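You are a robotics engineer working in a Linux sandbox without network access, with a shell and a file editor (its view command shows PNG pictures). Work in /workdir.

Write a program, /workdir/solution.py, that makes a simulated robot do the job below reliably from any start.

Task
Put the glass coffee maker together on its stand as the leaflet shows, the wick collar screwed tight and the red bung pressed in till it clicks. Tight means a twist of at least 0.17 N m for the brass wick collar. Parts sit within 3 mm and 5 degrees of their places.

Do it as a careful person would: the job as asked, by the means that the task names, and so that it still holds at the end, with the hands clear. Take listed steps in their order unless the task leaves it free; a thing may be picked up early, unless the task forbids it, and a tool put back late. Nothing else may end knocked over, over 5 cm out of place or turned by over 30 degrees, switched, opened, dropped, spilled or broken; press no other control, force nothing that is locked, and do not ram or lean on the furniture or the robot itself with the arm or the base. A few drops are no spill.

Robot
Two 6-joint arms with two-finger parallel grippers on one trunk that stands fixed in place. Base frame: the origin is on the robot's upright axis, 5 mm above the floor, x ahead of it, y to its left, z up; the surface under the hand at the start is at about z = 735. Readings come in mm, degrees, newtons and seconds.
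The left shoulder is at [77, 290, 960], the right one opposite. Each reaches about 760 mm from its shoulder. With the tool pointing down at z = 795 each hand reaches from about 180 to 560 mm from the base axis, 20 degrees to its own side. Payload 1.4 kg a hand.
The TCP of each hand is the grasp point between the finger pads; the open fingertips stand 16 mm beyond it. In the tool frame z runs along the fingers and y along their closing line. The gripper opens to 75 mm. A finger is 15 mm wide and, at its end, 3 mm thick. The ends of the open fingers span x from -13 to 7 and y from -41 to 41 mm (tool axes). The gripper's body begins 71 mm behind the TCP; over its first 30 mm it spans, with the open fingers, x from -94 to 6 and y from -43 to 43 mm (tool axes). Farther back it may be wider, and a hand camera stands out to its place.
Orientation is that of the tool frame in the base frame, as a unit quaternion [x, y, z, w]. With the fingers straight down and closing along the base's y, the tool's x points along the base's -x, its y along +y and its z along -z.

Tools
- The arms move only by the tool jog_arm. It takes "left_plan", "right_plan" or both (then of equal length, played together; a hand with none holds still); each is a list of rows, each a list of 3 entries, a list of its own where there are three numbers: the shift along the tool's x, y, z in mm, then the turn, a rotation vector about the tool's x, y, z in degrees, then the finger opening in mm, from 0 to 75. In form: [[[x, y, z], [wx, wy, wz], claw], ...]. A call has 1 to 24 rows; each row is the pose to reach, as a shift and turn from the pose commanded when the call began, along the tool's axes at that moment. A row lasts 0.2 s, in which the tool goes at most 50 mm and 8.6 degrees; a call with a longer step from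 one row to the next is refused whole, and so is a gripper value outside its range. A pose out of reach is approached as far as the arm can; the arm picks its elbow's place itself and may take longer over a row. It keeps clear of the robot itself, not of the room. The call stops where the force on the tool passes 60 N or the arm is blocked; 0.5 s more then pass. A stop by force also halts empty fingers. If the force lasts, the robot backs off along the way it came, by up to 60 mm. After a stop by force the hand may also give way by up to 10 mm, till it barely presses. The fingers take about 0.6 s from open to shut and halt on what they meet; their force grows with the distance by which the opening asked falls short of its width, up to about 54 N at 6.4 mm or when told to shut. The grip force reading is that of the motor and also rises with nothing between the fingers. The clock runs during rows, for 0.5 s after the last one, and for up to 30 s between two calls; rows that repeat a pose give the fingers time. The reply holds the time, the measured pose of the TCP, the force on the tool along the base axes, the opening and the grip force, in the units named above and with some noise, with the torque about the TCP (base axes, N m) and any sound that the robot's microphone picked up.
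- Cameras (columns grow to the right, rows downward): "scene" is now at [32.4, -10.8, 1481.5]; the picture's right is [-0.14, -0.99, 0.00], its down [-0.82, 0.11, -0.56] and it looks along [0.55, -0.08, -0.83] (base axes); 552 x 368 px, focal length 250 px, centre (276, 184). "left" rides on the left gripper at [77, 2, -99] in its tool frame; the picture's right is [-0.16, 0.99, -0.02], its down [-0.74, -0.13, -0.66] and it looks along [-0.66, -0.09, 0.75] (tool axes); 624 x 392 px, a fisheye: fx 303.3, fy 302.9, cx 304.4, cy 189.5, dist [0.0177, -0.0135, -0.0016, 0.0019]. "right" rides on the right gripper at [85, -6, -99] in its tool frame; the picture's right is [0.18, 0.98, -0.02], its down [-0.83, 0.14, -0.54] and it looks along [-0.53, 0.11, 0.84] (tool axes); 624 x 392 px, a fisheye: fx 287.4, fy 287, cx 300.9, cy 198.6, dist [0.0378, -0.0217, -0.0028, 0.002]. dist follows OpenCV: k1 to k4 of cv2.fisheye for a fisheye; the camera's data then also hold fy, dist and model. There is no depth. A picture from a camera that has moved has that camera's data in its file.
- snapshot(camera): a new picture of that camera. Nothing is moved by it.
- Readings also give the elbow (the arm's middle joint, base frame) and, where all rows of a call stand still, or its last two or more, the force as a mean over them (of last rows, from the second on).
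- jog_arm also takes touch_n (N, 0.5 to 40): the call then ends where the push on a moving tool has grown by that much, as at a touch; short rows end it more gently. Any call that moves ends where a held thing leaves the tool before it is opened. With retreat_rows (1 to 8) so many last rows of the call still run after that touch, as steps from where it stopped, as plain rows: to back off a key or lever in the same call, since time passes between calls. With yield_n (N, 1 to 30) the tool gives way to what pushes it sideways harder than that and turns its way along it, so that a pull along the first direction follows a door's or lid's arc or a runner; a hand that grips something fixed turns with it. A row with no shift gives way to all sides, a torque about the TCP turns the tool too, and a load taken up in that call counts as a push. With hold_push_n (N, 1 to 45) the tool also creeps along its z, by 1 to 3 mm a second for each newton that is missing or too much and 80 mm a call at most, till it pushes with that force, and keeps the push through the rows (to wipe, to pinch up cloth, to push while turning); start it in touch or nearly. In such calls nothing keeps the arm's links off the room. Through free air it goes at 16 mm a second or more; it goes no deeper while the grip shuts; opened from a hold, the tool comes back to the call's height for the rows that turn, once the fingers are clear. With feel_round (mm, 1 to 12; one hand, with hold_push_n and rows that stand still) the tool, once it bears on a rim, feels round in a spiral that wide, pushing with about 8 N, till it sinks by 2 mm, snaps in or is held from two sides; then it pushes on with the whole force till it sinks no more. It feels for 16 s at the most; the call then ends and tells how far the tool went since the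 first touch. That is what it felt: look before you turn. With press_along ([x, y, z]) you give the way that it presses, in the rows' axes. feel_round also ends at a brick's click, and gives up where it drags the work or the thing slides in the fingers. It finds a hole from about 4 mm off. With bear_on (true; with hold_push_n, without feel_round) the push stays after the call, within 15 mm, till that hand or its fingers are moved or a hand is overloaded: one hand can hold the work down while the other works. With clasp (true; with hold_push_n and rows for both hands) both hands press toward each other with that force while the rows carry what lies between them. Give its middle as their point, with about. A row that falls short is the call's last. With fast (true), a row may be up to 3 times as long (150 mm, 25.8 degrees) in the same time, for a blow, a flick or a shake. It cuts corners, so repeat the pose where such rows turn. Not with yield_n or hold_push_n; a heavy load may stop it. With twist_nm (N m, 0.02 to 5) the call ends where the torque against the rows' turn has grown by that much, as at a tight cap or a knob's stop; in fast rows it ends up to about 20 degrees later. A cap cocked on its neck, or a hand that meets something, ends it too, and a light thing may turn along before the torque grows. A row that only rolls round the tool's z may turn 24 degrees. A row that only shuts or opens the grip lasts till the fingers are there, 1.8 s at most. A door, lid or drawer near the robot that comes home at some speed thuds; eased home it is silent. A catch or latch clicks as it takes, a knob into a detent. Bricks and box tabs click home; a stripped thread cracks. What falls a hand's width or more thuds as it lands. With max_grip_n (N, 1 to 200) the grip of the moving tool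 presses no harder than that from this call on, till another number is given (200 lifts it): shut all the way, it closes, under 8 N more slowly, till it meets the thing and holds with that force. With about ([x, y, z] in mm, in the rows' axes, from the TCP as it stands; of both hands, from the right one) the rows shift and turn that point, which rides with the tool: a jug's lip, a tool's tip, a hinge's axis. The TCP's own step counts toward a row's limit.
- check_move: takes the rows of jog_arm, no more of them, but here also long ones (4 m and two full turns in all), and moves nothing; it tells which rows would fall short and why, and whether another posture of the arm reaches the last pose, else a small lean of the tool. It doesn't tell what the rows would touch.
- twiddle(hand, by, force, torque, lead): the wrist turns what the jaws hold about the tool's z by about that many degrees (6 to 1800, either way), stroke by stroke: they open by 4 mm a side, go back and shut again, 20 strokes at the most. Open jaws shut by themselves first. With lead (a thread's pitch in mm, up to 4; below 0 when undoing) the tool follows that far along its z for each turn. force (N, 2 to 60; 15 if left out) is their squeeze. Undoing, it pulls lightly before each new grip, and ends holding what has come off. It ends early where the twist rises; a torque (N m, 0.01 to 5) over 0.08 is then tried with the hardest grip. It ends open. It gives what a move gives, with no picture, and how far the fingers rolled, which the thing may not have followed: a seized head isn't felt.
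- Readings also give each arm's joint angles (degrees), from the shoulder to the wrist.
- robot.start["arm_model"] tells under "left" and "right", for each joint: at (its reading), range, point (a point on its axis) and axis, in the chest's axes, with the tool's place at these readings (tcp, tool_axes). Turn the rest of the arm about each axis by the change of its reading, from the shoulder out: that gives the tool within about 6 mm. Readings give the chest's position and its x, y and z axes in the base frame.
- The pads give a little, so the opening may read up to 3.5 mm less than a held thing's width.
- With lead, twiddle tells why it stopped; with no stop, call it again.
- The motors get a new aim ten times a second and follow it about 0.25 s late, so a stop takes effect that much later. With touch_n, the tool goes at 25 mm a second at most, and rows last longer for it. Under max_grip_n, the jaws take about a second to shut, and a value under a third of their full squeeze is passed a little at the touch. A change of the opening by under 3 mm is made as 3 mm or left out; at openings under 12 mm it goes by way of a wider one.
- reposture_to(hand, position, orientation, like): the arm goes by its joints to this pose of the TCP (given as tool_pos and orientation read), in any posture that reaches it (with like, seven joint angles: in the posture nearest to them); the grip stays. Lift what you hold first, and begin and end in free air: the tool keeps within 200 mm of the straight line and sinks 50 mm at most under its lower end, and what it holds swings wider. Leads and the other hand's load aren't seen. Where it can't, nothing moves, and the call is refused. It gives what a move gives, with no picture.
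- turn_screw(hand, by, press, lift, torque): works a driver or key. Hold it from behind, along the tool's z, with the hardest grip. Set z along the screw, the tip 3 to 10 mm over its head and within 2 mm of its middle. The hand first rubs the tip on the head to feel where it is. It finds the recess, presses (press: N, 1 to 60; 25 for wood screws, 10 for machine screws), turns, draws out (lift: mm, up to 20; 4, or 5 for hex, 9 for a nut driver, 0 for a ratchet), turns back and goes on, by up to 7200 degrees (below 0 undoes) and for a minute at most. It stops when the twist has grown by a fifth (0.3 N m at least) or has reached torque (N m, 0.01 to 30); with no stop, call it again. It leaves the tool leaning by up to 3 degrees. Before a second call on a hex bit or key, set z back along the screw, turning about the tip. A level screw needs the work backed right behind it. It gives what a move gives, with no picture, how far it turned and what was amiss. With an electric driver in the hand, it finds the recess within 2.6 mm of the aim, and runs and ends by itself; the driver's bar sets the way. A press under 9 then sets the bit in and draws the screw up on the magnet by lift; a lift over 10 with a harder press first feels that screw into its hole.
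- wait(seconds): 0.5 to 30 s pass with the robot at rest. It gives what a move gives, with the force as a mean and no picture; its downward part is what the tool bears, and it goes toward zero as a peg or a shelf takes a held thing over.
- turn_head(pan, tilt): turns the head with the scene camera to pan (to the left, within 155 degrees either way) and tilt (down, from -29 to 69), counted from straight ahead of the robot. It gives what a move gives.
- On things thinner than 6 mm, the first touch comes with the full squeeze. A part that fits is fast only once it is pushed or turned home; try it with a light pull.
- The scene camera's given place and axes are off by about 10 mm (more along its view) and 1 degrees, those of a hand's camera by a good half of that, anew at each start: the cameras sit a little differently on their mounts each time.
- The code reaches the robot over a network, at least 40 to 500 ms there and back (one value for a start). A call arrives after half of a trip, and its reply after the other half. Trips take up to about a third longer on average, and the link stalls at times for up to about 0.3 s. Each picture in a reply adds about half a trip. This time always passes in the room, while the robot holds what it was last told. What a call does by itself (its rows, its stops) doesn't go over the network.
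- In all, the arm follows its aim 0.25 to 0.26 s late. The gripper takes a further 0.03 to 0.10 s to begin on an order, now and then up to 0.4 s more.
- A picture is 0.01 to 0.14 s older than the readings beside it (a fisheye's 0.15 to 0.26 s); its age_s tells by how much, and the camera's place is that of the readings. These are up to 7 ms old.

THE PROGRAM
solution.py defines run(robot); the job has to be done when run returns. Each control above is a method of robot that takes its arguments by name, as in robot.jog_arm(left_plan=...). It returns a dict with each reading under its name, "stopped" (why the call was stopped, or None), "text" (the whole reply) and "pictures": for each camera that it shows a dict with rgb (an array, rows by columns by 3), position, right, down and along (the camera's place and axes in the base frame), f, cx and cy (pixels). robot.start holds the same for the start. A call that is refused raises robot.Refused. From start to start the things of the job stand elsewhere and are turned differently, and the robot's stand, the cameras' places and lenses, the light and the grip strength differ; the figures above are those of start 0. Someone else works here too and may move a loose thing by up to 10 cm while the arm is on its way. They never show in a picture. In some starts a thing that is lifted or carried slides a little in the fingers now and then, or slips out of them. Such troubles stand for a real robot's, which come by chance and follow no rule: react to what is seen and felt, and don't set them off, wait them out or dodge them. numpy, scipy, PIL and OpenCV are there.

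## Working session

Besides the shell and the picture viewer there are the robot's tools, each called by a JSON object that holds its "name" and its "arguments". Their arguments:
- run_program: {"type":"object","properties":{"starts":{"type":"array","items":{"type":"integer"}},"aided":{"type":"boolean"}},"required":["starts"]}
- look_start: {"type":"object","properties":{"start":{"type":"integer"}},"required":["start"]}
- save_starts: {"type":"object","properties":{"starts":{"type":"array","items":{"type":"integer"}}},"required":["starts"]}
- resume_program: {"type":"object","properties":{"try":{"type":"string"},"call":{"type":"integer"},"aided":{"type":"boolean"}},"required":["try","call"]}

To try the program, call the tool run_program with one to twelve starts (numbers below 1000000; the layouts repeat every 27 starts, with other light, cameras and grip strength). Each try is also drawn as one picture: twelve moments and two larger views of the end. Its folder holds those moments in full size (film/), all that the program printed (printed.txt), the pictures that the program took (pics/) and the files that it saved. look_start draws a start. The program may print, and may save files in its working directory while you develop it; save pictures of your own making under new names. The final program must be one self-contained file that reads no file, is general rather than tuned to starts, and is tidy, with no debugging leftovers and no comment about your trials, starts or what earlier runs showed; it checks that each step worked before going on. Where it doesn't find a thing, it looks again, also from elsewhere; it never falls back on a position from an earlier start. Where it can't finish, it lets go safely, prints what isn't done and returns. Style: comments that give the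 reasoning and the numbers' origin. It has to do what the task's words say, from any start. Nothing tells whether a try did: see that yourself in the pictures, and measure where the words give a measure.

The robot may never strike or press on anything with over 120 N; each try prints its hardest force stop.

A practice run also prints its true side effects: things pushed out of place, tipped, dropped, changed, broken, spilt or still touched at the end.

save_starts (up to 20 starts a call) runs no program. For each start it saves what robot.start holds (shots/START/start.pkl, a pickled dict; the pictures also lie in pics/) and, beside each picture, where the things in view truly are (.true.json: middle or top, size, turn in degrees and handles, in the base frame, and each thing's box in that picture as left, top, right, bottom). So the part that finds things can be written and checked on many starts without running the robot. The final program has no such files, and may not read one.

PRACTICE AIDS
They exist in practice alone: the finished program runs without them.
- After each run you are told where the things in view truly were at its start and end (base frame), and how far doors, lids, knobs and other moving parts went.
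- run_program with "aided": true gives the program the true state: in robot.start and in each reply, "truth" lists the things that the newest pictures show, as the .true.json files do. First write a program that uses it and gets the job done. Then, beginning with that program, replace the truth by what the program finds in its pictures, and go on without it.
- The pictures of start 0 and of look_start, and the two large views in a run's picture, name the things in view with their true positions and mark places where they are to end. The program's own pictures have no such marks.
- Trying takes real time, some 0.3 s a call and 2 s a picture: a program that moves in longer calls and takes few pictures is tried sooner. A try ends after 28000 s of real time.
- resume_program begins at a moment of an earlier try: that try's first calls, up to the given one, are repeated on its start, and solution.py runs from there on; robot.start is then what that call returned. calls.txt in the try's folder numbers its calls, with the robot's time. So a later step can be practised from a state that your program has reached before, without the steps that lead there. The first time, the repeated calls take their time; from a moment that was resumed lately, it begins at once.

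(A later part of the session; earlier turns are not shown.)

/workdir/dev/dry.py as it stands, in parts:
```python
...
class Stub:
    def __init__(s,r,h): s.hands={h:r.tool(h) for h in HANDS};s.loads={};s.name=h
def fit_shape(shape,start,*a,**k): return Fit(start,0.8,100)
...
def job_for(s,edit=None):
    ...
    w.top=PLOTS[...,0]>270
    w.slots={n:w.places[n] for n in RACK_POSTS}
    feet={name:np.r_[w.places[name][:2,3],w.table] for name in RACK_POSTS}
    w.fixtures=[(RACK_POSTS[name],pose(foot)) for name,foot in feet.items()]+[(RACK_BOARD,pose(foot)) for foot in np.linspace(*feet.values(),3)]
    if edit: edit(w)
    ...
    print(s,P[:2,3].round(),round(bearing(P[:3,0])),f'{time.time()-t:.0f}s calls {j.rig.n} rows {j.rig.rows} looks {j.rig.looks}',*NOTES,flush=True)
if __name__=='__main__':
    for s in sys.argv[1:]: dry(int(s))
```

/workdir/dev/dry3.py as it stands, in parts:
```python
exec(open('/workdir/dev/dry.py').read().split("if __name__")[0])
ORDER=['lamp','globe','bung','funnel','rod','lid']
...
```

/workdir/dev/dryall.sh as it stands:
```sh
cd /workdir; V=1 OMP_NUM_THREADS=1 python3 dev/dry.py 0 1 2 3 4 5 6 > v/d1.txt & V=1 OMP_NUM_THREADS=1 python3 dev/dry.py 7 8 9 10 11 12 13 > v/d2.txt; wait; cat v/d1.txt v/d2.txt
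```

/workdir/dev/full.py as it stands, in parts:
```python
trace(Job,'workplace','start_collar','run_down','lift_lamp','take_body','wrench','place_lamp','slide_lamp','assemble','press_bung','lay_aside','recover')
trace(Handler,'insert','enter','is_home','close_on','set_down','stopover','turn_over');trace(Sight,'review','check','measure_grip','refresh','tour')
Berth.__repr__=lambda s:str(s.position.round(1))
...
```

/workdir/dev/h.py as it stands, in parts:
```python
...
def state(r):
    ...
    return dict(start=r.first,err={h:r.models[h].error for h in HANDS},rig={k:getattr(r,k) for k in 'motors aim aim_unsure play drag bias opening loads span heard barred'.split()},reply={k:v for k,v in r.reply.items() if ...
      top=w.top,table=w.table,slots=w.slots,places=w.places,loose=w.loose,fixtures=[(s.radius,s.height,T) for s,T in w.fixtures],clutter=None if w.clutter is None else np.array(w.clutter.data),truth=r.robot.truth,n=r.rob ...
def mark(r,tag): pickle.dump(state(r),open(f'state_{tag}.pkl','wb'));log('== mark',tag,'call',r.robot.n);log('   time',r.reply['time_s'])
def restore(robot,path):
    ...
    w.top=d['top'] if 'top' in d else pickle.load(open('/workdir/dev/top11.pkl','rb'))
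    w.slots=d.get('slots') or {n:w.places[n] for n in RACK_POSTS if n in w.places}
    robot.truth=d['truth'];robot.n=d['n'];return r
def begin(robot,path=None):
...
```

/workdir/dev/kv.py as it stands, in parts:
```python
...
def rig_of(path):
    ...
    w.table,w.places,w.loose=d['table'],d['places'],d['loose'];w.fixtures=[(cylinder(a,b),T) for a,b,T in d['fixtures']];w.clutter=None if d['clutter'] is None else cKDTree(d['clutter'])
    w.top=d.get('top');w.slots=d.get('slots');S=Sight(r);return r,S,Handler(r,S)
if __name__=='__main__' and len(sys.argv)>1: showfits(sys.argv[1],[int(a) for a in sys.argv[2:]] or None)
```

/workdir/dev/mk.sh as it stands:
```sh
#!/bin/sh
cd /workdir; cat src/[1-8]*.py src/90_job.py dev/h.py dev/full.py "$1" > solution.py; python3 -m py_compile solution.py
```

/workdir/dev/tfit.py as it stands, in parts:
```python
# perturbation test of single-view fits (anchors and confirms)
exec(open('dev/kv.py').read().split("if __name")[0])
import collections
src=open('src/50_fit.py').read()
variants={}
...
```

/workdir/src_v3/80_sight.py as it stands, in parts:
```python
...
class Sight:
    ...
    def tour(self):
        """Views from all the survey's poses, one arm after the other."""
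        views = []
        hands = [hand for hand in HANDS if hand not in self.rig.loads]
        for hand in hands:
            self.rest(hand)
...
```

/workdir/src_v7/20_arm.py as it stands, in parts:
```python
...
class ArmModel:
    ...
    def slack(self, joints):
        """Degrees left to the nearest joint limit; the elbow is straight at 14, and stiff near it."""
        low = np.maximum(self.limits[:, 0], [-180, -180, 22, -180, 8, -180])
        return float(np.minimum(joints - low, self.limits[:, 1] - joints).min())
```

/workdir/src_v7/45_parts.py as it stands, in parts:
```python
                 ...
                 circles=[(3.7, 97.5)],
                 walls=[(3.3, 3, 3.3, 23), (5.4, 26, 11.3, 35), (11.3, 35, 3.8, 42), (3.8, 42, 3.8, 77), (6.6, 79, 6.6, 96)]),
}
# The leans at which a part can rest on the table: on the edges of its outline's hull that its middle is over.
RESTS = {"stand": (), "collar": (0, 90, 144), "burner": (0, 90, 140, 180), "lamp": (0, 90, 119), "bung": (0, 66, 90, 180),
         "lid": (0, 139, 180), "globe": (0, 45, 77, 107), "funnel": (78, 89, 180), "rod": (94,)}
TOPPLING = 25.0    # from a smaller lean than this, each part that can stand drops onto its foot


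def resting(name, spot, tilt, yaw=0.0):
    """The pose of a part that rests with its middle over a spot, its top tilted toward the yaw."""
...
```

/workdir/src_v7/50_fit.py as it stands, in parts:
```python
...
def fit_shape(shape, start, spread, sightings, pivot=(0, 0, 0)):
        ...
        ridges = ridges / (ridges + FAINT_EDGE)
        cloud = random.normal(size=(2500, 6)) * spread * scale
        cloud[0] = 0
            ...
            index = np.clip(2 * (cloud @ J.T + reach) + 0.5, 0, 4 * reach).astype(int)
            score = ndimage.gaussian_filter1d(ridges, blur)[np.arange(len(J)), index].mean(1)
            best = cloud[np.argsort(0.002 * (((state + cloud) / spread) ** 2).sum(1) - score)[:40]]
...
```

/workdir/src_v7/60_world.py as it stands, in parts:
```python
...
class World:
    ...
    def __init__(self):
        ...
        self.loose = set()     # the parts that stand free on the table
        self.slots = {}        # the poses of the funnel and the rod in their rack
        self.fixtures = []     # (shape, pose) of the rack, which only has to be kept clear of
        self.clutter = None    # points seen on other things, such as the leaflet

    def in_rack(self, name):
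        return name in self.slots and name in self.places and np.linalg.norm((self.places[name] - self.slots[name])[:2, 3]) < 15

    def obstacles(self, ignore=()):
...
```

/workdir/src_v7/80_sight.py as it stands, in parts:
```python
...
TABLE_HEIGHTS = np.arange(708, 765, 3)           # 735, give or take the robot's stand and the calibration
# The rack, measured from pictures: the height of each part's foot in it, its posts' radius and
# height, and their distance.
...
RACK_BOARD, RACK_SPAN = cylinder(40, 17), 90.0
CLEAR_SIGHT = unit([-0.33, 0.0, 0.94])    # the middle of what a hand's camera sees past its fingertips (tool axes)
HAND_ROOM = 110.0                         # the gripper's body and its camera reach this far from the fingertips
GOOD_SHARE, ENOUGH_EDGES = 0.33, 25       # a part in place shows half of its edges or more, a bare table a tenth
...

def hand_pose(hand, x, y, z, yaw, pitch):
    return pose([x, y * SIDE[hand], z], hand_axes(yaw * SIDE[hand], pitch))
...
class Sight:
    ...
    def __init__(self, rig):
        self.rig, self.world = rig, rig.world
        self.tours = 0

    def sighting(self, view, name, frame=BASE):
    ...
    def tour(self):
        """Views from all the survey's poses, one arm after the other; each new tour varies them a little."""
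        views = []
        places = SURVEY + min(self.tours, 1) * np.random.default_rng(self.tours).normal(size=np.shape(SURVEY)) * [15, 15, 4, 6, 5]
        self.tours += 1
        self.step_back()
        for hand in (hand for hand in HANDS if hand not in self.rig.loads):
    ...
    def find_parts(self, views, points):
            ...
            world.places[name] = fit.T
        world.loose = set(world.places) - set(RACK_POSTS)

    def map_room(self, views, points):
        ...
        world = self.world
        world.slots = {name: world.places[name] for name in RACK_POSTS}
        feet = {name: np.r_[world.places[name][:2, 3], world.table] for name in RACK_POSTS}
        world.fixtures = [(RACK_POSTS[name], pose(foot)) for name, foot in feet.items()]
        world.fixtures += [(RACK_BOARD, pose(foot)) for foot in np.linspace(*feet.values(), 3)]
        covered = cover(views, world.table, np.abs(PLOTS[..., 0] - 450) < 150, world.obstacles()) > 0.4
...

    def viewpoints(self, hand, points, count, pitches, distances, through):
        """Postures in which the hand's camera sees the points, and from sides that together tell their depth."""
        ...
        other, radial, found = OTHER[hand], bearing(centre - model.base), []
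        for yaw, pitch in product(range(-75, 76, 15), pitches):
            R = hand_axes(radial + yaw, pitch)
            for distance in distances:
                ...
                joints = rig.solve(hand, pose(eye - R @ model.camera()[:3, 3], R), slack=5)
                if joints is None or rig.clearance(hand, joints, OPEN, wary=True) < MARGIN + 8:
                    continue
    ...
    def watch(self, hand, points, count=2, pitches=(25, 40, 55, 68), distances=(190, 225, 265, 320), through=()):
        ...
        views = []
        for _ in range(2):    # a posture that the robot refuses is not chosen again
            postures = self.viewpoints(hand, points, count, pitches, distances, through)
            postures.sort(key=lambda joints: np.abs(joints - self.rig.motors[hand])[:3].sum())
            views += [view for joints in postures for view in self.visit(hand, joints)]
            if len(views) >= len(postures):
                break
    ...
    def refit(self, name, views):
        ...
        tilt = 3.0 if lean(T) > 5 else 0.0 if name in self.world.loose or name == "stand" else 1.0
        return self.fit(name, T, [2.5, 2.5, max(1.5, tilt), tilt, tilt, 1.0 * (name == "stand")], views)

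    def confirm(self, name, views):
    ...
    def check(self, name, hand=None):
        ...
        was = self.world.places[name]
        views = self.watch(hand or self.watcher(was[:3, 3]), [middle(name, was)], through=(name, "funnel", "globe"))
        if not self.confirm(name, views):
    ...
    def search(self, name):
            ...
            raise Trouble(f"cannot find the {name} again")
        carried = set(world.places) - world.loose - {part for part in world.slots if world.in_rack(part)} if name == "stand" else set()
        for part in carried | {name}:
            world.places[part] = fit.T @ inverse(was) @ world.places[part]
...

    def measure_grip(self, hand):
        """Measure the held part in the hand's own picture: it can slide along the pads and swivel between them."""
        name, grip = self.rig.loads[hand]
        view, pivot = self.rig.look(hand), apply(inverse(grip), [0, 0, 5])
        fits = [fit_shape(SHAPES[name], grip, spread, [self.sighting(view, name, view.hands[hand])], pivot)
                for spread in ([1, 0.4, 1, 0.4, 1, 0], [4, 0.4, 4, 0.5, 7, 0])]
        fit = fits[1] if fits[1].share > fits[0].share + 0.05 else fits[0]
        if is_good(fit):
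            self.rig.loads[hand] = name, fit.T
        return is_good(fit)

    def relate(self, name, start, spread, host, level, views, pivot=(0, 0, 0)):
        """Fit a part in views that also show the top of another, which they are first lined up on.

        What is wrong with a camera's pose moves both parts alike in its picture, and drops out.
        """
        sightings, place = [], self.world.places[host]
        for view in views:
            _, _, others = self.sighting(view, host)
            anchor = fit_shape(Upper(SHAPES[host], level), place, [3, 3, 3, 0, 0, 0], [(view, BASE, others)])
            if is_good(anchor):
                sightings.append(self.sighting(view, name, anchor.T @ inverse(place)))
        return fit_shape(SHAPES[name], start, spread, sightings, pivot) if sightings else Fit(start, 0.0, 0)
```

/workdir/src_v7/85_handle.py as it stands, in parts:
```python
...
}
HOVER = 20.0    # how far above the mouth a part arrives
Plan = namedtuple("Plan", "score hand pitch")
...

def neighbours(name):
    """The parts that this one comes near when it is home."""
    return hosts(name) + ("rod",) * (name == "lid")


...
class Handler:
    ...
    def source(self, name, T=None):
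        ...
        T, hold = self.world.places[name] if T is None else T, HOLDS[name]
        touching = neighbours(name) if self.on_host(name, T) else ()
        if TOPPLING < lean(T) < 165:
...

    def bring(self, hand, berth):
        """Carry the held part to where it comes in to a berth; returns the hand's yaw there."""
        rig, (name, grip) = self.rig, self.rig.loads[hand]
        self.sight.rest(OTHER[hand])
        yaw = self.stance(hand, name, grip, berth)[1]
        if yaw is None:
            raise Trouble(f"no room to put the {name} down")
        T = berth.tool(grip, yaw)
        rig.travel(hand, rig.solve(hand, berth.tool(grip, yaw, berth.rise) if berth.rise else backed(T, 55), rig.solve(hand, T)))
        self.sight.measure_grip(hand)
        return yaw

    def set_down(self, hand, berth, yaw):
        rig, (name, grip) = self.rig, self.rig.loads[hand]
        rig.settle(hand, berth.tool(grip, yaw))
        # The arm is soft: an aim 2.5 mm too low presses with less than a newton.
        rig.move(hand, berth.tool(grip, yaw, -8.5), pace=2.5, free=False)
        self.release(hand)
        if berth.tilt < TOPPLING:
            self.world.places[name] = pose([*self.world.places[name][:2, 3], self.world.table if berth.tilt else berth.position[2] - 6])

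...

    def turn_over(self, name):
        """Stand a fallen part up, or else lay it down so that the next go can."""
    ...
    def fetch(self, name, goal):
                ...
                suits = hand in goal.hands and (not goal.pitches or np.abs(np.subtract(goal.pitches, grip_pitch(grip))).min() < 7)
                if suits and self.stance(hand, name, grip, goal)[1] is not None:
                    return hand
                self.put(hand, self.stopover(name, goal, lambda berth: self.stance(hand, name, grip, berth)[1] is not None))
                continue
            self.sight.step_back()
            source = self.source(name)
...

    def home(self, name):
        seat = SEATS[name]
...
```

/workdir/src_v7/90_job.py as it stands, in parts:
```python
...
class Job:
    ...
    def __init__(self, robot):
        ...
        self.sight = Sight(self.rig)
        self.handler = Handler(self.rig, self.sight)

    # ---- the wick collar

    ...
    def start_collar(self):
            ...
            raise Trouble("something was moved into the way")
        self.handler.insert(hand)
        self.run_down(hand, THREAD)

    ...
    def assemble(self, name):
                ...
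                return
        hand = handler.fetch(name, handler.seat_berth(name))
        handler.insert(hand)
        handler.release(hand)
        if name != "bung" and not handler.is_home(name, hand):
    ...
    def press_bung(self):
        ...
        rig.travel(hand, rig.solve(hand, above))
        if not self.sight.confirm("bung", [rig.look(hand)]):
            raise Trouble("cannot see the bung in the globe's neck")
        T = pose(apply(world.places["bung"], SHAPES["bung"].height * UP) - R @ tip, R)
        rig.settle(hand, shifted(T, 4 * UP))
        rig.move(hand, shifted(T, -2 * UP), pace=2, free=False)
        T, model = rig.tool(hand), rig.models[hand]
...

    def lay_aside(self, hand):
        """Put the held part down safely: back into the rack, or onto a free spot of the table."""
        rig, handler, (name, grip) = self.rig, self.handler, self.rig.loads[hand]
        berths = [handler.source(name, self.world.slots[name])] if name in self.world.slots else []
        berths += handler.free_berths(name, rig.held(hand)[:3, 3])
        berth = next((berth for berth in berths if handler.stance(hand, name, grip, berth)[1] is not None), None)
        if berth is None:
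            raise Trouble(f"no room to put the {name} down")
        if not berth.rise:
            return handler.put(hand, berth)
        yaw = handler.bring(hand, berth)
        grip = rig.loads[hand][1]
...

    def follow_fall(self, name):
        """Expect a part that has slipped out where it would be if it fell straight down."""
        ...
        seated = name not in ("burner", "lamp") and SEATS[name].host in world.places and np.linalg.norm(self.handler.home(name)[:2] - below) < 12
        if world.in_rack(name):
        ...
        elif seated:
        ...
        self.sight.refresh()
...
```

```bash
cd /workdir && cat > /tmp/e.py <<'E'
exec(open('dev/ed.py').read())
edit('src/20_arm.py','''the elbow is straight at 14, and stiff near it."""
        low = np.maximum(self.limits[:, 0], [-180, -180, 22, -180, 8, -180])''','''the elbow is straight at 14, and stiff and inexact near it."""
        low = np.maximum(self.limits[:, 0], [-180, -180, 30, -180, 8, -180])''')
edit('src/45_parts.py','''(6.6, 79, 6.6, 96)]),
}
''','''(6.6, 79, 6.6, 96)]),
    "tube": Lathe([(7, 15), (16, 15), (16, 114.5), (9, 114.5), (7, 112)], circles=[(16, 114.5), (9, 114.5)], walls=[(16, 17, 16, 114.5)]),
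    "socket": Lathe([(4, 15), (12, 15), (12, 46), (4, 46)], circles=[(12, 46), (4, 46)], walls=[(12, 17, 12, 46)]),
}
# The rack: the post that each part stands in, the height of its foot there, the board and the posts' distance.
RACK_POSTS = {"funnel": "tube", "rod": "socket"}
RACK_FOOT = {"funnel": 15.0, "rod": 17.0}
RACK_BOARD, RACK_SPAN = cylinder(40, 17), 90.0
''')
edit('src/50_fit.py','''        cloud = random.normal(size=(2500''','''        # The few edges that alone pin the pose in some direction count for more than the many alike.
        say = np.sqrt((J @ np.linalg.inv(J.T @ J + np.diag(0.3 * len(J) / spread ** 2)) * J).sum(1))
        cloud = random.normal(size=(2500''',"index].mean(1)","index] @ say / say.sum()")
edit('src/60_world.py','''        self.slots = {}        # the poses of the funnel and the rod in their rack
        self.fixtures = []     # (shape, pose) of the rack, which only has to be kept clear of
''','''        self.fixtures = []     # (shape, pose) of what only has to be kept clear of, such as the rack's board
''','''        return name in self.slots and name in self.places and np.linalg.norm((self.places[name] - self.slots[name])[:2, 3]) < 15
''','''        """Whether a thing is one of the rack's posts or stands in one."""
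        return any(np.linalg.norm((self.places[name] - self.places[post])[:2, 3]) < 15 for post in RACK_POSTS.values())
''')
cut('src/80_sight.py','# The rack, measured','CLEAR_SIGHT =','')
edit('src/80_sight.py','''HAND_ROOM = 110.0 ''','''BENT_ELBOW = 48.0                         # a straighter arm's camera may be 15 mm from where it is reckoned
HAND_ROOM = 110.0 ''',
'''def hand_pose(''','''def preferred(fits):
    """The first of some fits, unless a later one, which strays farther from what was expected, is clearly better."""
    return max(fits, key=lambda fit: (fit.share + 0.05 * (fit is fits[0])) * (fit.count >= ENOUGH_EDGES))


def hand_pose(''',
'''        self.tours = 0
''','''        self.random = np.random.default_rng(0)    # so that a look that is repeated is from a little elsewhere
        self.toured = False
''',
'''one arm after the other; each new tour varies them a little."""
        views = []
        places = SURVEY + min(self.tours, 1) * np.random.default_rng(self.tours).normal(size=np.shape(SURVEY)) * [15, 15, 4, 6, 5]
        self.tours += 1
''','''one arm after the other."""
        views, places = [], SURVEY + self.toured * self.random.normal(size=np.shape(SURVEY)) * [15, 15, 4, 6, 5]
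        self.toured = True
''',
"world.loose = set(world.places) - set(RACK_POSTS)","world.loose = set(names) - set(RACK_POSTS)",
'''        world.slots = {name: world.places[name] for name in RACK_POSTS}
        feet = {name: np.r_[world.places[name][:2, 3], world.table] for name in RACK_POSTS}
        world.fixtures = [(RACK_POSTS[name], pose(foot)) for name, foot in feet.items()]
        world.fixtures += [(RACK_BOARD''','''        feet = {post: np.r_[world.places[name][:2, 3], world.table] for name, post in RACK_POSTS.items()}
        world.places.update({post: pose(foot) for post, foot in feet.items()})
        world.fixtures = [(RACK_BOARD''',
'''        for yaw, pitch in product(range(-75, 76, 15), pitches):
''','''        for yaw, pitch in list(product(range(-75, 76, 15), pitches)) + self.random.uniform(-1, 1, 2) * [7, 4]:
''',
"if joints is None or rig.clearance(hand, joints, OPEN, wary=True)","if joints is None or joints[2] < BENT_ELBOW or rig.clearance(hand, joints, OPEN, wary=True)",
'''        return self.fit(name, T, [2.5, 2.5, max(1.5, tilt), tilt, tilt, 1.0 * (name == "stand")], views)
''','''        spread = [max(1.5, tilt), tilt, tilt, 1.0 * (name == "stand")]
        return preferred([self.fit(name, T, [aside, aside, *spread], views) for aside in (2.5, 6)])
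''',
'through=(name, "funnel", "globe"))','through=(name, "funnel", "globe", "tube"))',
'''        carried = set(world.places) - world.loose - {part for part in world.slots if world.in_rack(part)} if name == "stand" else set()
''','''        carried = {part for part in world.places if name == "stand" and part not in world.loose and not world.in_rack(part)}
''')
cut('src/80_sight.py','    def measure_grip',None,'''    def measure_grip(self, hand):
        """Measure the held part in the hand's own picture: it can slide along the pads and swivel between them."""
        (name, grip), view, pads = self.rig.loads[hand], self.rig.look(hand), np.array([0.0, 0.0, 5.0])

        def fit(start, spread=(4, 0.4, 4, 0.5, 7, 0)):
            return fit_shape(SHAPES[name], start, spread, [self.sighting(view, name, view.hands[hand])], apply(inverse(start), pads))

        best = preferred([fit(grip, (1, 0.4, 1, 0.4, 1, 0)), fit(grip)])
        if best.share < SURE_SHARE + 0.05:    # it may have slid as far as its top
            slid = [shifted(grip, -slide * view.hands[hand][2, :3])
                    for slide in np.arange(0, SHAPES[name].height - apply(inverse(grip), pads)[2] + 8, 8)]
            starts = [moved(T, [0, 0, 0, 0, swivel, 0], apply(inverse(T), pads)) for T in slid for swivel in (-14, 0, 14)]
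            best = preferred([best, *(other for other in map(fit, starts) if other.share > SURE_SHARE)])
        if is_good(best):
            self.rig.loads[hand] = name, best.T

    def relate(self, name, start, spread, seat, views, pivot):
        """Fit a part in views that also show the mouth of its seat, which they are first lined up on.

        What is wrong with a camera's pose moves both parts alike in its picture, and drops out.
        """
        mouth, place, anchored = Upper(SHAPES[seat.host], seat.mouth), self.world.places[seat.host], []
        for view in views:
            sighting, ray = [self.sighting(view, seat.host)], unit(apply(place, mouth.height / 2 * UP) - view.T[:3, 3])
            # The wide search counts only across the view, since one picture says little of depth.
            shift = (fit_shape(mouth, place, [6, 6, 6, 0, 0, 0], sighting).T - place)[:3, 3]
            anchor = preferred([fit_shape(mouth, T, [3, 3, 3, 0, 0, 0], sighting) for T in (place, shifted(place, shift - shift @ ray * ray))])
            if is_good(anchor):
                anchored.append((anchor.share * anchor.count, self.sighting(view, name, anchor.T @ inverse(place))))
        sightings = [sighting for _, sighting in sorted(anchored, key=lambda entry: entry[0])]
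        fit = fit_shape(SHAPES[name], start, spread, sightings, pivot)
        if fit.share < SURE_SHARE:    # the view that shows least of the mouth may be lined up wrongly
            fit = preferred([fit, fit_shape(SHAPES[name], start, spread, sightings[1:], pivot)])
        return fit
''')
edit('src/85_handle.py','''HOVER = 20.0 ''','''RACK_SEATS = {name: Seat(post, RACK_FOOT[name], SHAPES[post].height - RACK_FOOT[name], SHAPES[post].height / 2, 0, 0)
              for name, post in RACK_POSTS.items()}
HOVER = 20.0 ''',
'''def neighbours(name):
    """The parts that this one comes near when it is home."""
    return hosts(name) + ("rod",) * (name == "lid")
''','''def neighbours(name, seat):
    """The parts that this one comes near in a seat."""
    return (seat.host, *hosts(seat.host)) + ("rod",) * (name == "lid")
''',
"touching = neighbours(name) if","touching = neighbours(name, SEATS[name]) if",
'''                if suits and self.stance(hand, name, grip, goal)[1] is not None:
                    return hand
                self.put(hand, self.stopover(name, goal, lambda berth: self.stance(hand, name, grip, berth)[1] is not None))
                continue
''','''                # A part that has slid so far that the lift did not free it needs a new grip.
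                suits = suits and not (name in RACK_SEATS and self.has_entered(hand, RACK_SEATS[name]))
                if suits and self.stance(hand, name, grip, goal)[1] is not None:
                    return hand
                if name in RACK_SEATS:
                    self.put_back(hand)
                else:
                    self.put(hand, self.stopover(name, goal, lambda berth: self.stance(hand, name, grip, berth)[1] is not None))
                continue
''',
'''    def turn_over(self, name):''','''    def put_back(self, hand):
        """Return the held part to the rack."""
        name = self.rig.loads[hand][0]
        self.insert(hand, RACK_SEATS[name])
        self.release(hand)
        self.world.places[name] = pose(self.home(name, RACK_SEATS[name]))

    def turn_over(self, name):''')
cut('src/85_handle.py','    def bring(','    def set_down','''    def bring(self, hand, berth):
        """Carry the held part to where it comes in to a berth; returns the hand's yaw there.

        Before a seat it stops short for a look, since a part that has slid down would strike the seat.
        """
        rig = self.rig
        self.sight.rest(OTHER[hand])
        for short in (60, 0) if berth.rise else (0,):
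            name, grip = rig.loads[hand]
            yaw = self.stance(hand, name, grip, berth)[1]
            if yaw is None:
                raise Trouble(f"no room to put the {name} down")
            target = backed(berth.tool(grip, yaw, berth.rise), short if berth.rise else 55)
            joints = rig.solve(hand, target, rig.solve(hand, berth.tool(grip, yaw)))
            if not short or joints is not None and rig.clearance(hand, joints) > 12:
                rig.travel(hand, joints)
                self.sight.measure_grip(hand)
        return yaw

''')
cut('src/85_handle.py','    def home(self',None,'''    def home(self, name, seat=None):
        """Where the part's foot is in a seat: its own, if none is given."""
        seat = seat or SEATS[name]
        return apply(self.world.places[seat.host], seat.mouth * UP) + (seat.height - seat.mouth) * UP

    def seat_berth(self, name, seat=None, **options):
        seat = seat or SEATS[name]
        return Berth(self.home(name, seat), seat.entry + HOVER, seat.lean, neighbours(name, seat), **options)

    def has_entered(self, hand, seat):
        """Whether the held part's stem is down in the seat."""
        tip = self.rig.held(hand)[:3, 3] - self.home(self.rig.loads[hand][0], seat)
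        return seat.entry > 20 and np.hypot(*tip[:2]) < 12 and tip[2] < seat.entry - 4

    def line_up(self, hand, seat, yaw):
        """Hold the part just over the mouth, measured against it with the other hand's camera and its own."""
        rig, name = self.rig, self.rig.loads[hand][0]
        berth, spread, sway = self.seat_berth(name, seat), 3.0, 1.0 if SHAPES[name].height > 50 else 0.5
        mouth = berth.position + seat.entry * UP
        views = self.sight.watch(OTHER[hand], [mouth, mouth + 25 * UP], through=berth.touching)
        for attempt in range(4):
            fit = self.sight.relate(name, rig.held(hand), [spread, spread, spread / 2, sway, sway, 0], seat,
                                    views + [rig.look(hand)], HOLDS[name].height / 2 * UP)
            if not is_good(fit):
                raise Trouble(f"cannot see the {name} over the {seat.host}")
            grip = inverse(rig.tool(hand)) @ fit.T
            rig.loads[hand] = name, grip
            if attempt and np.linalg.norm((fit.T[:3, 3] - berth.position)[:2]) < 1.3:
                return
            rig.settle(hand, berth.tool(grip, yaw, seat.entry + 5), 0.8, grip[:3, 3])
            views, spread = [rig.look(OTHER[hand])], 1.0

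    def enter(self, hand, seat, yaw):
        """Get the held part's tip into the mouth. What lands on the rim instead holds the soft arm up."""
        rig, name = self.rig, self.rig.loads[hand][0]
        berth, inside = self.seat_berth(name, seat), max(seat.entry - 7, -1)
        rig.settle(hand, berth.tool(rig.loads[hand][1], yaw, seat.entry + 10), 2.5)
        for _ in range(3):
            self.line_up(hand, seat, yaw)
            rig.ease(hand, berth.tool(rig.loads[hand][1], yaw, inside), rows=10)
            if (rig.held(hand)[:3, 3] - berth.position)[2] < inside + 4:
                return
            rig.move(hand, shifted(rig.tool(hand), 8 * UP), pace=3)
        raise Trouble(f"the {name} does not find the way into the {seat.host}")

    def insert(self, hand, seat):
        """Bring the held part to a seat and lower it in."""
        rig, berth = self.rig, self.seat_berth(self.rig.loads[hand][0], seat)
        if self.has_entered(hand, seat):
            return self.lower(hand, seat, hand_yaw(rig.tool(hand)))
        yaw = self.bring(hand, berth)
        if not self.sight.review(hand, berth.position):
            raise Trouble("something was moved")
        load = rig.loads[hand]
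        try:
            self.enter(hand, seat, yaw)
            self.sight.rest(OTHER[hand])
            self.lower(hand, seat, yaw)
        except Trouble:
            # Lining up books the arm's own error at this posture to the grip, where it must not stay.
            if hand in rig.loads:
                rig.loads[hand] = load
            raise

    def lower(self, hand, seat, yaw):
        """Let the part that has entered a seat down all the way."""
        rig, (name, grip) = self.rig, self.rig.loads[hand]
        berth, fingers = self.seat_berth(name, seat), gripper_points(round(HOLDS[name].opening))
        # The fingers that hold the rod come down on the funnel's rim before the rod is quite home.
        lowest = next((height for height in range(0, 30) if name != "rod" or
                       self.world.clearance(apply(berth.tool(grip, yaw, height), fingers)) > 2.5), 30)
        for height in sorted({max(seat.entry - depth, lowest) for depth in (20, 55, 110)}, reverse=True):
            rig.move(hand, berth.tool(grip, yaw, height), pace=3.5, free=False)
            if height == 0 and seat.push:
                self.bear(hand, berth.tool(grip, yaw), seat.push, apply(grip, HOLDS[name].height * UP))
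            if (rig.held(hand)[:3, 3] - berth.position)[2] > height + 6:
                rig.lift(hand, berth.tool(grip, yaw, berth.rise))
                raise Trouble(f"the {name} sticks in the {seat.host}")

    def bear(self, hand, T, push, point):
        """Push down for a moment."""
        for force in (*np.linspace(0, push, int(push / 4) + 2)[1:], 0):
            self.rig.follow(hand, [T], 8, -force * UP, point)

    def is_home(self, name, hand):
        """Whether a part that has been let go sits well within the 3 mm and 5 degrees that are allowed."""
        seat, home = SEATS[name], pose(self.home(name))
        mouth, pivot = home[:3, 3] + max(seat.entry, 10) * UP, max(seat.entry, 10) * UP
        self.world.places[name], views = home, [self.rig.look(hand)]
        for watcher in (OTHER[hand], hand, None):
            fit = self.sight.relate(name, home, [2, 2, 2.5, 2, 2, 0], seat, views, pivot)
            miss = np.maximum(middle(name, fit.T) - middle(name, home), [-np.inf, -np.inf, 0])    # it cannot be too deep
            if is_good(fit) and np.linalg.norm(miss) < 2.6 and lean(fit.T) < 4:
                return True
            if watcher:
                views += self.sight.watch(watcher, [mouth], through=(name, *hosts(name)))
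        self.world.places[name] = fit.T
        return False
''')
edit('src/90_job.py','''        self.handler.insert(hand)
''','''        self.handler.insert(hand, SEATS["collar"])
''','''        hand = handler.fetch(name, handler.seat_berth(name))
        handler.insert(hand)
''','''        hand = handler.holder(name)
        if not (hand and handler.has_entered(hand, SEATS[name])):
            hand = handler.fetch(name, handler.seat_berth(name))
        handler.insert(hand, SEATS[name])
''',
'''        if not self.sight.confirm("bung", [rig.look(hand)]):
            raise Trouble("cannot see the bung in the globe's neck")
        T = pose(apply(world.places["bung"], SHAPES["bung"].height * UP) - R @ tip, R)
        rig.settle(hand, shifted(T, 4 * UP))
''','''        for height in (9, 4):
            if not self.sight.confirm("bung", [rig.look(hand)]):
                raise Trouble("cannot see the bung in the globe's neck")
            T = pose(apply(world.places["bung"], SHAPES["bung"].height * UP) - R @ tip, R)
            rig.settle(hand, shifted(T, height * UP))
''',
'''            world.places[name] = world.slots[name]
''','''            world.places[name] = pose(self.handler.home(name, RACK_SEATS[name]))
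''',"        if world.in_rack(name):","        if name in RACK_SEATS and world.in_rack(name):",
'''                rig.grip(hand, min(rig.width(hand) + 20, OPEN))
''','''                rig.grip(hand, min(rig.width(hand) + 20, OPEN))
            if hand in rig.loads:
                self.sight.measure_grip(hand)
                name = rig.loads[hand][0]
                if name in RACK_SEATS and any(self.handler.has_entered(hand, seats[name]) for seats in (SEATS, RACK_SEATS)):
                    return    # it has slid down into the seat, and is best let down further
''')
cut('src/90_job.py','    def lay_aside','    def follow_fall','''    def lay_aside(self, hand):
        """Put the held part down safely: back into the rack, or onto a free spot of the table."""
        rig, handler, (name, grip) = self.rig, self.handler, self.rig.loads[hand]
        if name in RACK_SEATS and handler.stance(hand, name, grip, handler.seat_berth(name, RACK_SEATS[name]))[1] is not None:
            return handler.put_back(hand)
        for berth in handler.free_berths(name, rig.held(hand)[:3, 3]):
            if handler.stance(hand, name, grip, berth)[1] is not None:
                return handler.put(hand, berth)
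        raise Trouble(f"no room to put the {name} down")

''')
# dev
edit('dev/dry.py','''    w.slots={n:w.places[n] for n in RACK_POSTS}
    feet={name:np.r_[w.places[name][:2,3],w.table] for name in RACK_POSTS}
    w.fixtures=[(RACK_POSTS[name],pose(foot)) for name,foot in feet.items()]+[''','''    feet={p:np.r_[w.places[name][:2,3],w.table] for name,p in RACK_POSTS.items()};w.places.update({p:pose(f) for p,f in feet.items()})
    w.fixtures=[''',"s.loads={};s.name=h","s.loads={};s.name=h;s.T=r.tool(h)")
edit('dev/h.py','slots=w.slots,','',"    w.slots=d.get('slots') or {n:w.places[n] for n in RACK_POSTS if n in w.places}\n","    if 'tube' not in w.places: w.places['tube'],w.places['socket']=w.fixtures[0][1],w.fixtures[1][1];del w.fixtures[:2]\n")
edit('dev/kv.py',"    w.top=d.get('top');w.slots=d.get('slots');","    if 'tube' not in w.places and w.fixtures: w.places['tube'],w.places['socket']=w.fixtures[0][1],w.fixtures[1][1];del w.fixtures[:2]\n    w.top=d.get('top');")
E
python3 /tmp/e.py && grep -n "slots" src/*.py dev/*.py; cp v/d1.txt v/d1_old.txt; cp v/d2.txt v/d2_old.txt; sh dev/dryall.sh
```

```text
0 [ 537. -137.] 22 32s calls 252 rows 2059 looks 113 burner:r38(31) put340,220 collar:l0(26) put360,-80 lamp:r50(27) push:r globe:l50(34) bung:r36(34) funnel:r70(34) rod:r44(34) drop1 lid:r44(34)
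1 [ 509. -149.] -25 32s calls 236 rows 1960 looks 102 collar:l0(33) put340,-80 lamp:l50(25) push:l globe:l50(34) bung:r44(21) funnel:r70(34) rod:r44(34) drop1 lid:r44(31)
2 [533. -97.] 33 30s calls 237 rows 1942 looks 102 collar:l0(19) put360,-60 lamp:r50(25) push:r globe:l50(34) bung:r36(34) funnel:r70(34) rod:r44(34) drop1 lid:r44(33)
3 [507.  11.] -18 30s calls 237 rows 1941 looks 102 collar:l0(25) put320,20 lamp:l50(27) push:l globe:l50(34) bung:l36(34) funnel:r70(34) rod:r44(34) drop1 lid:l44(34)
4 [492.  -1.] 33 31s calls 252 rows 2006 looks 111 burner:l25(33) put380,220 collar:l0(34) put320,-60 lamp:r50(27) push:r globe:l50(34) bung:l36(34) funnel:r70(34) rod:r44(34) drop1 lid:r44(34)
5 [497. -99.] -10 36s calls 251 rows 2043 looks 111 burner:l25(34) put360,240 collar:l0(32) put320,-60 lamp:l50(23) push:l globe:l50(34) RRT6/4.1s bung:r36(34) funnel:r70(34) rod:r44(34) drop1 lid:r44(32)
6 [517.   2.] -4 30s calls 237 rows 1963 looks 102 collar:l0(34) put340,20 lamp:l50(25) push:l globe:l50(34) bung:l36(34) funnel:r70(34) rod:r44(34) drop1 lid:l44(34)
7 [513. -68.] 32 29s calls 237 rows 1926 looks 102 collar:l0(25) put340,-20 lamp:r50(26) push:r globe:l50(34) bung:r36(34) funnel:r70(34) rod:r44(34) drop1 lid:r44(34)
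8 [ 498. -109.] 37 33s calls 252 rows 2048 looks 109 burner:l25(34) put420,280 collar:l0(28) put360,-40 lamp:r50(27) push:r globe:l50(34) bung:r36(34) funnel:r70(34) rod:r44(34) drop1 lid:r44(32)
9 [491.  14.] -15 30s calls 238 rows 1975 looks 102 collar:l0(30) put320,60 lamp:l50(22) push:l globe:l50(34) bung:r36(33) funnel:r70(34) rod:r44(34) drop1 lid:l44(34)
10 [485. -18.] -19 32s calls 251 rows 2066 looks 111 burner:l25(33) put360,320 collar:l0(25) put320,40 lamp:l50(26) push:l globe:l50(34) bung:r36(34) funnel:r70(34) rod:r44(34) drop1 lid:r44(34)
11 [490.  59.] 10 37s calls 269 rows 2218 looks 120 burner:l25(32) put360,280 collar:l42(27) put300,100 collar:l0(34) put320,0 lamp:r50(25) push:l globe:l50(34) bung:r36(34) funnel:r70(34) rod:r44(34) RRT4/0.5s drop1 lid:l44(34)
12 [518. -33.] -16 29s calls 251 rows 2047 looks 111 burner:l25(33) put400,180 collar:l0(29) put340,0 lamp:l50(24) push:l globe:l50(34) bung:r36(34) funnel:r70(34) rod:r44(34) drop1 lid:r44(34)
13 [479.  95.] -7 28s calls 236 rows 1908 looks 102 collar:l0(32) put320,0 lamp:l50(25) push:l globe:l50(34) bung:l36(34) funnel:r70(34) rod:r50(32) drop9 lid:r50(32)
```

```bash
cd /workdir && tail -3 v/d2_old.txt; cat > dev/dryv.py <<'E'
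exec(open('/workdir/dev/dry.py').read().split("if __name")[0])
def vp(s,o,h,points,*a,**k):
    M=s.rig.models[h];E=[(M.true_chain(q)[0]@M.camera())[:3,3]-points[0] for q in o]
    return '<%d/%s>'%(np.degrees(np.arccos(unit(E[0])@unit(E[1]))),','.join('%d'%np.linalg.norm(e) for e in E)) if len(o)>1 else f'<{len(o)}>'
note(Sight,'viewpoints',vp)
BENT_ELBOW=float(sys.argv[1])
for s in map(int,sys.argv[2:]):
    j=job_for(s);NOTES.clear();w=j.world;H=j.handler
    for n in ('burner','collar'): del w.places[n]
    for n in ('lamp','globe','bung'): w.places[n]=pose(H.home(n))
    w.loose={'lid'}
    try:
        for n in ('funnel','rod','lid'):
            if n!='lid': j.lay_aside(H.fetch(n,H.seat_berth(n)))
            j.assemble(n)
    except Trouble as e: NOTES.append(repr(e))
    print(s,*NOTES,flush=True)
E
export OMP_NUM_THREADS=1; python3 dev/dryv.py 48 0 1 2 3 5 6 9 11 13 > v/t1.txt & python3 dev/dryv.py 20 0 1 2 3 5 6 9 11 13 > v/t2.txt; wait; cat v/t1.txt v/t2.txt
```

```text
11 [490.  59.] 10 38s calls 262 rows 2188 looks 113 burner:l25(32) put360,280 collar:l42(27) put300,100 collar:l0(34) put320,0 lamp:r50(25) push:l globe:l50(34) bung:r36(34) funnel:r70(34) rod:r44(34) drop1 lid:l44(34)
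12 [518. -33.] -16 33s calls 244 rows 2034 looks 104 burner:l25(33) put400,180 collar:l0(29) put340,0 lamp:l50(24) push:l globe:l50(34) bung:r36(34) funnel:r70(34) rod:r44(34) drop1 lid:r44(34)
13 [479.  95.] -7 31s calls 230 rows 1958 looks 95 collar:l0(32) put320,0 lamp:l50(25) push:l globe:l50(34) bung:l36(34) funnel:r70(34) rod:r44(34) drop1 lid:l44(34)
0 funnel:r70(34) <25/320,320> put380,-260/78 funnel:r70(34) <59/225,320> rod:r44(34) Trouble('no room to put the rod down')
1 funnel:r70(34) <25/320,320> put380,-220/78 funnel:r70(34) <59/225,320> rod:r44(34) Trouble('no room to put the rod down')
2 funnel:r70(34) <1> w1 put360,-180/78 funnel:r70(34) <59/225,265> rod:r44(34) Trouble('no room to put the rod down')
3 funnel:r70(34) <20/320,320> put420,-340/78 funnel:r70(34) <59/225,265> rod:r44(34) Trouble('no room to put the rod down')
5 funnel:r70(34) <12/320,320> put380,-340/78 funnel:r70(34) <59/225,265> rod:r44(34) Trouble('no room to put the rod down')
6 funnel:r70(34) <20/320,320> put380,-300/78 funnel:r70(34) <59/225,265> rod:r44(34) Trouble('no room to put the rod down')
9 funnel:r70(34) <12/320,320> put340,-280/78 funnel:r70(34) <74/190,265> rod:r44(34) Trouble('no room to put the rod down')
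11 funnel:r70(34) <20/320,320> put380,-280/78 funnel:r70(34) <59/225,265> rod:r44(34) Trouble('no room to put the rod down')
13 funnel:r70(34) <0> w0 put320,-260/78 funnel:r70(34) <59/225,265> rod:r50(32) <86/320,320> put380,-140/94 rod:r62(30) <59/190,265> drop14 lid:r50(32) <60/225,265>
0 funnel:r70(34) <25/320,320> put380,-260/78 funnel:r70(34) <59/225,320> rod:r44(34) Trouble('no room to put the rod down')
1 funnel:r70(34) <25/320,320> put380,-220/78 funnel:r70(34) <59/225,320> rod:r44(34) Trouble('no room to put the rod down')
2 funnel:r70(34) <1> w1 put360,-180/78 funnel:r70(34) <59/225,265> rod:r44(34) Trouble('no room to put the rod down')
3 funnel:r70(34) <20/320,320> put420,-340/78 funnel:r70(34) <59/225,265> rod:r44(34) Trouble('no room to put the rod down')
5 funnel:r70(34) <12/320,320> put380,-340/78 funnel:r70(34) <59/225,265> rod:r44(34) Trouble('no room to put the rod down')
6 funnel:r70(34) <20/320,320> put380,-300/78 funnel:r70(34) <59/225,265> rod:r44(34) Trouble('no room to put the rod down')
9 funnel:r70(34) <12/320,320> put340,-280/78 funnel:r70(34) <74/190,265> rod:r44(34) Trouble('no room to put the rod down')
11 funnel:r70(34) <20/320,320> put380,-280/78 funnel:r70(34) <59/225,265> rod:r44(34) Trouble('no room to put the rod down')
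13 funnel:r70(34) <0> w0 put320,-260/78 funnel:r70(34) <59/225,265> rod:r50(32) <86/320,320> put380,-140/94 rod:r62(30) <59/190,265> drop14 lid:r50(32) <60/225,265>
```

```bash
cd /workdir && cat > /tmp/e.py <<'E'
exec(open('dev/ed.py').read())
cut('src/45_parts.py','    "tube"','# The leans at','''    # The rack's posts, each with its end of the board.
    "tube": Lathe([(0, 0), (40, 0), (40, 17), (16, 17), (16, 114.5), (9, 114.5), (7, 112), (7, 14), (0, 14)],
                  circles=[(16, 114.5), (9, 114.5)], walls=[(16, 17, 16, 114.5)]),
    "socket": Lathe([(0, 0), (40, 0), (40, 17), (12, 17), (12, 46), (4, 46), (4, 14), (0, 14)],
                    circles=[(12, 46), (4, 46)], walls=[(12, 17, 12, 46)]),
}
# The post that each part stands in, the height of its foot there, the board's middle and the posts' distance.
RACK_POSTS = {"funnel": "tube", "rod": "socket"}
RACK_FOOT = {"funnel": 15.0, "rod": 17.0}
RACK_BOARD, RACK_SPAN = cylinder(35, 17), 90.0
''')
edit('src/80_sight.py',"world.fixtures = [(RACK_BOARD, pose(foot)) for foot in np.linspace(*feet.values(), 3)]","world.fixtures = [(RACK_BOARD, pose(sum(feet.values()) / 2))]",
'''        for _ in range(2):    # a posture that the robot refuses is not chosen again
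            postures = self.viewpoints(hand, points, count, pitches, distances, through)
''','''        for stretch in (1.0, 1.0, 1.5):    # a posture that the robot refuses is not chosen again
            postures = self.viewpoints(hand, points, count, pitches, stretch * np.array(distances), through)
''',"            if len(views) >= len(postures):","            if len(views) >= 2:")
edit('src/90_job.py','''        if name in RACK_SEATS and handler.stance(hand, name, grip, handler.seat_berth(name, RACK_SEATS[name]))[1] is not None:
            return handler.put_back(hand)
''','''        if name in self.returnable:
            self.returnable.remove(name)    # should this fail, the next try takes the table
            return handler.put_back(hand)
''','''        self.handler = Handler(self.rig, self.sight)
''','''        self.handler = Handler(self.rig, self.sight)
        self.returnable = set(RACK_SEATS)
''')
edit('src/20_arm.py','-180, 30, -180','-180, 28, -180')
edit('dev/dry.py',"(RACK_BOARD,pose(foot)) for foot in np.linspace(*feet.values(),3)]","(RACK_BOARD,pose(sum(feet.values())/2))]")
for p in ('dev/h.py','dev/kv.py'): edit(p,"del w.fixtures[:2]","w.fixtures=[(RACK_BOARD,w.fixtures[3][1])]")
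E
python3 /tmp/e.py; export OMP_NUM_THREADS=1; python3 dev/dryv.py 48 0 1 2 3 5 6 9 11 13 > v/t1.txt & python3 dev/dryv.py 20 0 1 2 3 5 6 9 11 13 > v/t2.txt; wait; cat v/t1.txt v/t2.txt
```

```text
0 funnel:r70(34) <1> <1> funnel:r70(34) <59/225,265> rod:r44(34) <14/320,320> rod:r44(34) <74/264,320> drop1 lid:r44(34) <44/265,320>
1 funnel:r70(34) <1> <0> <32/480,337> funnel:r70(34) <59/224,265> rod:r44(34) <0> <0> <19/480,337> rod:r44(34) <44/225,320> drop1 lid:r44(31) <59/225,265>
2 funnel:r70(34) <29/265,320> funnel:r70(34) <59/225,265> rod:r44(34) <14/320,320> rod:r44(34) <74/189,320> drop1 lid:r44(33) <59/224,265>
3 funnel:r70(34) <29/265,320> funnel:r70(34) <59/225,265> rod:r44(34) <14/320,320> rod:r44(34) <74/190,319> drop1 lid:l44(34) <59/265,224>
5 funnel:r70(34) <19/320,320> funnel:r70(34) <59/225,265> rod:r44(34) <1> <1> rod:r44(34) <59/189,265> drop1 lid:r44(32) <59/225,320>
6 funnel:r70(34) <29/265,320> funnel:r70(34) <59/225,265> rod:r44(34) <14/320,320> rod:r44(34) <74/189,319> drop1 lid:l44(34) <60/265,225>
9 funnel:r70(34) <32/320,320> funnel:r70(34) <74/190,265> rod:r44(34) <31/320,320> RRT7/1.3s rod:r44(34) <60/190,265> drop1 lid:l44(34) <60/265,225>
11 funnel:r70(34) <29/265,320> funnel:r70(34) <59/225,265> rod:r44(34) <14/320,320> rod:r44(34) <89/225,319> RRT4/0.6s drop1 lid:l44(34) <60/265,265>
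13 funnel:r70(34) <29/265,320> funnel:r70(34) <59/225,265> rod:r50(32) <14/320,320> rod:r50(32) <59/190,265> drop9 lid:r50(32) <60/225,265>
0 funnel:r70(34) <1> <1> funnel:r70(34) <59/225,265> rod:r44(34) <14/320,320> rod:r44(34) <74/224,320> drop1 lid:r44(34) <59/265,320>
1 funnel:r70(34) <14/320,320> funnel:r70(34) <59/225,320> rod:r44(34) <0> <1> <20/480,337> rod:r44(34) <59/265,320> drop1 lid:r44(31) <59/265,320>
2 funnel:r70(34) <29/265,320> funnel:r70(34) <59/225,265> rod:r44(34) <14/320,320> rod:r44(34) <74/189,320> drop1 lid:r44(33) <59/224,265>
3 funnel:r70(34) <29/265,320> funnel:r70(34) <59/225,265> rod:r44(34) <14/320,320> rod:r44(34) <59/189,265> drop1 lid:l44(34) <59/265,224>
5 funnel:r70(34) <19/320,320> funnel:r70(34) <59/225,265> rod:r44(34) <1> <1> rod:r44(34) <59/189,265> drop1 lid:r44(32) <59/225,320>
6 funnel:r70(34) <29/265,320> funnel:r70(34) <59/225,265> rod:r44(34) <14/320,320> rod:r44(34) <59/189,265> drop1 lid:l44(34) <60/265,225>
9 funnel:r70(34) <32/320,320> funnel:r70(34) <74/190,265> rod:r44(34) <31/320,320> RRT7/1.3s rod:r44(34) <59/189,225> drop1 lid:l44(34) <60/265,225>
11 funnel:r70(34) <29/265,320> funnel:r70(34) <59/225,265> rod:r44(34) <14/320,320> rod:r44(34) <89/225,319> RRT4/0.6s drop1 lid:l44(34) <60/265,265>
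13 funnel:r70(34) <59/265,320> funnel:r70(34) <59/225,265> rod:r50(32) <14/320,320> rod:r50(32) <59/190,265> drop9 lid:r50(32) <60/225,265>
```

```bash
cd /workdir && cat dev/x17.py dev/x19.py dev/mk.sh; grep -n -B3 "grip False" runs/033_start31/dbg.txt; cat > /tmp/a.py <<'E'
exec(open('dev/kv.py').read().split("if __name")[0])
import re
ims=[]
for run in ('037_start29','033_start31'):
    t=open(f'runs/{run}/dbg.txt').read()
    found=re.findall(r'fit \w+\s+\[(\d+)\].*\n\s+(grip False.*)',t);nos=[int(a) for a,b in found]
    M,V,F,L=keep2(run,nos);r,S,H=rig_of(f'runs/{run}/state_step0.pkl')
    for no,(_,line) in zip(nos,found):
        v=V[no];r.loads=dict(v.loads);r.look=lambda h:v;n=r.loads[v.name][0];r.world.places={k:T for k,T in r.world.places.items() if k in('stand','tube')};t0=time.time();S.measure_grip(v.name);T=v.hands[v.name]@r.loads[v.name][1]
        print(no,line,'->',T[:3,3].round(1),'lean %.1f'%lean(T),'%.1fs'%(time.time()-t0))
        u=Upper(SHAPES[n],100 if n=='funnel' else 0);u.radius=40;ims.append(overlay(v,[(u,T)],170,size=300))
grid(ims,4)
E
python3 /tmp/a.py
```

```text
def run(robot): go(robot)
def run(robot): go(robot,'/workdir/runs/033_start11/state_trouble2.pkl',1,2,lambda j:j.recover(Dropped('lamp','left')))
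#!/bin/sh
cd /workdir; cat src/[1-8]*.py src/90_job.py dev/h.py dev/full.py "$1" > solution.py; python3 -m py_compile solution.py
294-467 790s >measure_grip right
295-     fit funnel   [469] d [ 0.2  0.1 -1.7] rot [-0.1 -0.2  0.3] share 0.14 n 383
296-     fit funnel   [469] d [-1.5 -0.1 -5. ] rot [-0.2 -3.5  0.6] share 0.23 n 349
297:   grip False [ 532.7 -296.3  786.5] lean 9.6 | true [560.0, -293.0] foot 764.0 tilt 3
463 grip False [ 498.  -390.1  863.8] lean 0.9 | true [494.0, -386.0] foot 832.0 tilt 1 -> [ 497.4 -389.1  830.7] lean 2.4 2.6s
466 grip False [530.  -94.5 961.2] lean 0.6 | true [521.0, -101.0] foot 926.0 tilt 5 -> [ 510.9 -107.5  926.4] lean 5.2 2.5s
485 grip False [529.6 -96.5 961.3] lean 0.5 | true [522.0, -99.0] foot 925.0 tilt 2 -> [ 514.6 -103.3  923.3] lean 2.5 2.5s
504 grip False [531.4 -96.  958.2] lean 0.7 | true [525.0, -98.0] foot 920.0 tilt 1 -> [ 519.4 -100.7  917.8] lean 1.4 2.5s
523 grip False [530.6 -97.1 961.2] lean 0.8 | true [522.0, -100.0] foot 923.0 tilt 3 -> [ 513.7 -104.1  921.1] lean 3.0 2.5s
542 grip False [532.9 -95.8 958.8] lean 0.4 | true [520.0, -100.0] foot 919.0 tilt 5 -> [ 508.9 -105.6  919.4] lean 5.1 2.5s
556 grip False [358.9 -88.9 788.3] lean 75.7 | true [395.0, -127.0] foot 761.0 tilt 80 -> [358.9 -88.9 788.3] lean 75.7 2.6s
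469 grip False [ 532.7 -296.3  786.5] lean 9.6 | true [560.0, -293.0] foot 764.0 tilt 3 -> [ 563.8 -291.8  764.3] lean 2.7 2.4s
```

View /workdir/v/a.png

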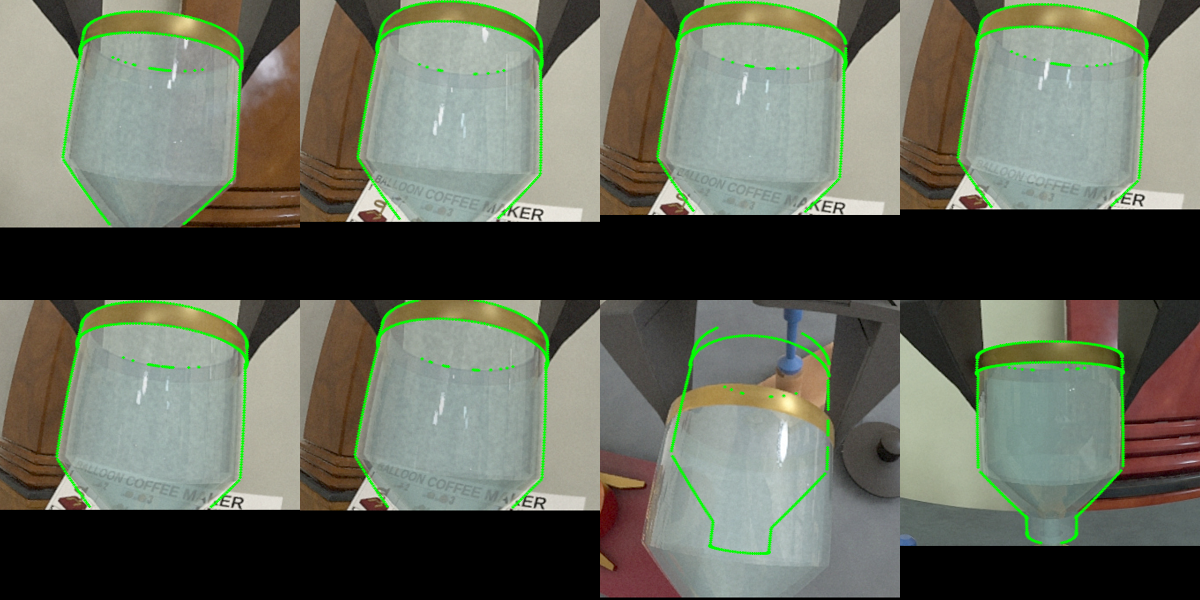

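```bash
cd /workdir && sed -i "s/trace(Handler,'insert',/trace(Handler,'put_back','insert',/" dev/full.py && grep "mark step6" runs/037_start29/dbg.txt && cat > dev/x20.py <<'E'
def pre(j):
    H=j.handler
    for n in ('funnel','rod'): j.attempt('back',lambda:H.put_back(H.fetch(n,H.seat_berth(n))));tell(j.rig,n)
def run(robot): go(robot,'/workdir/runs/037_start29/state_step6.pkl',7,9,pre)
E
sh dev/mk.sh dev/x20.py
```

```text
== mark step6 call 439
```

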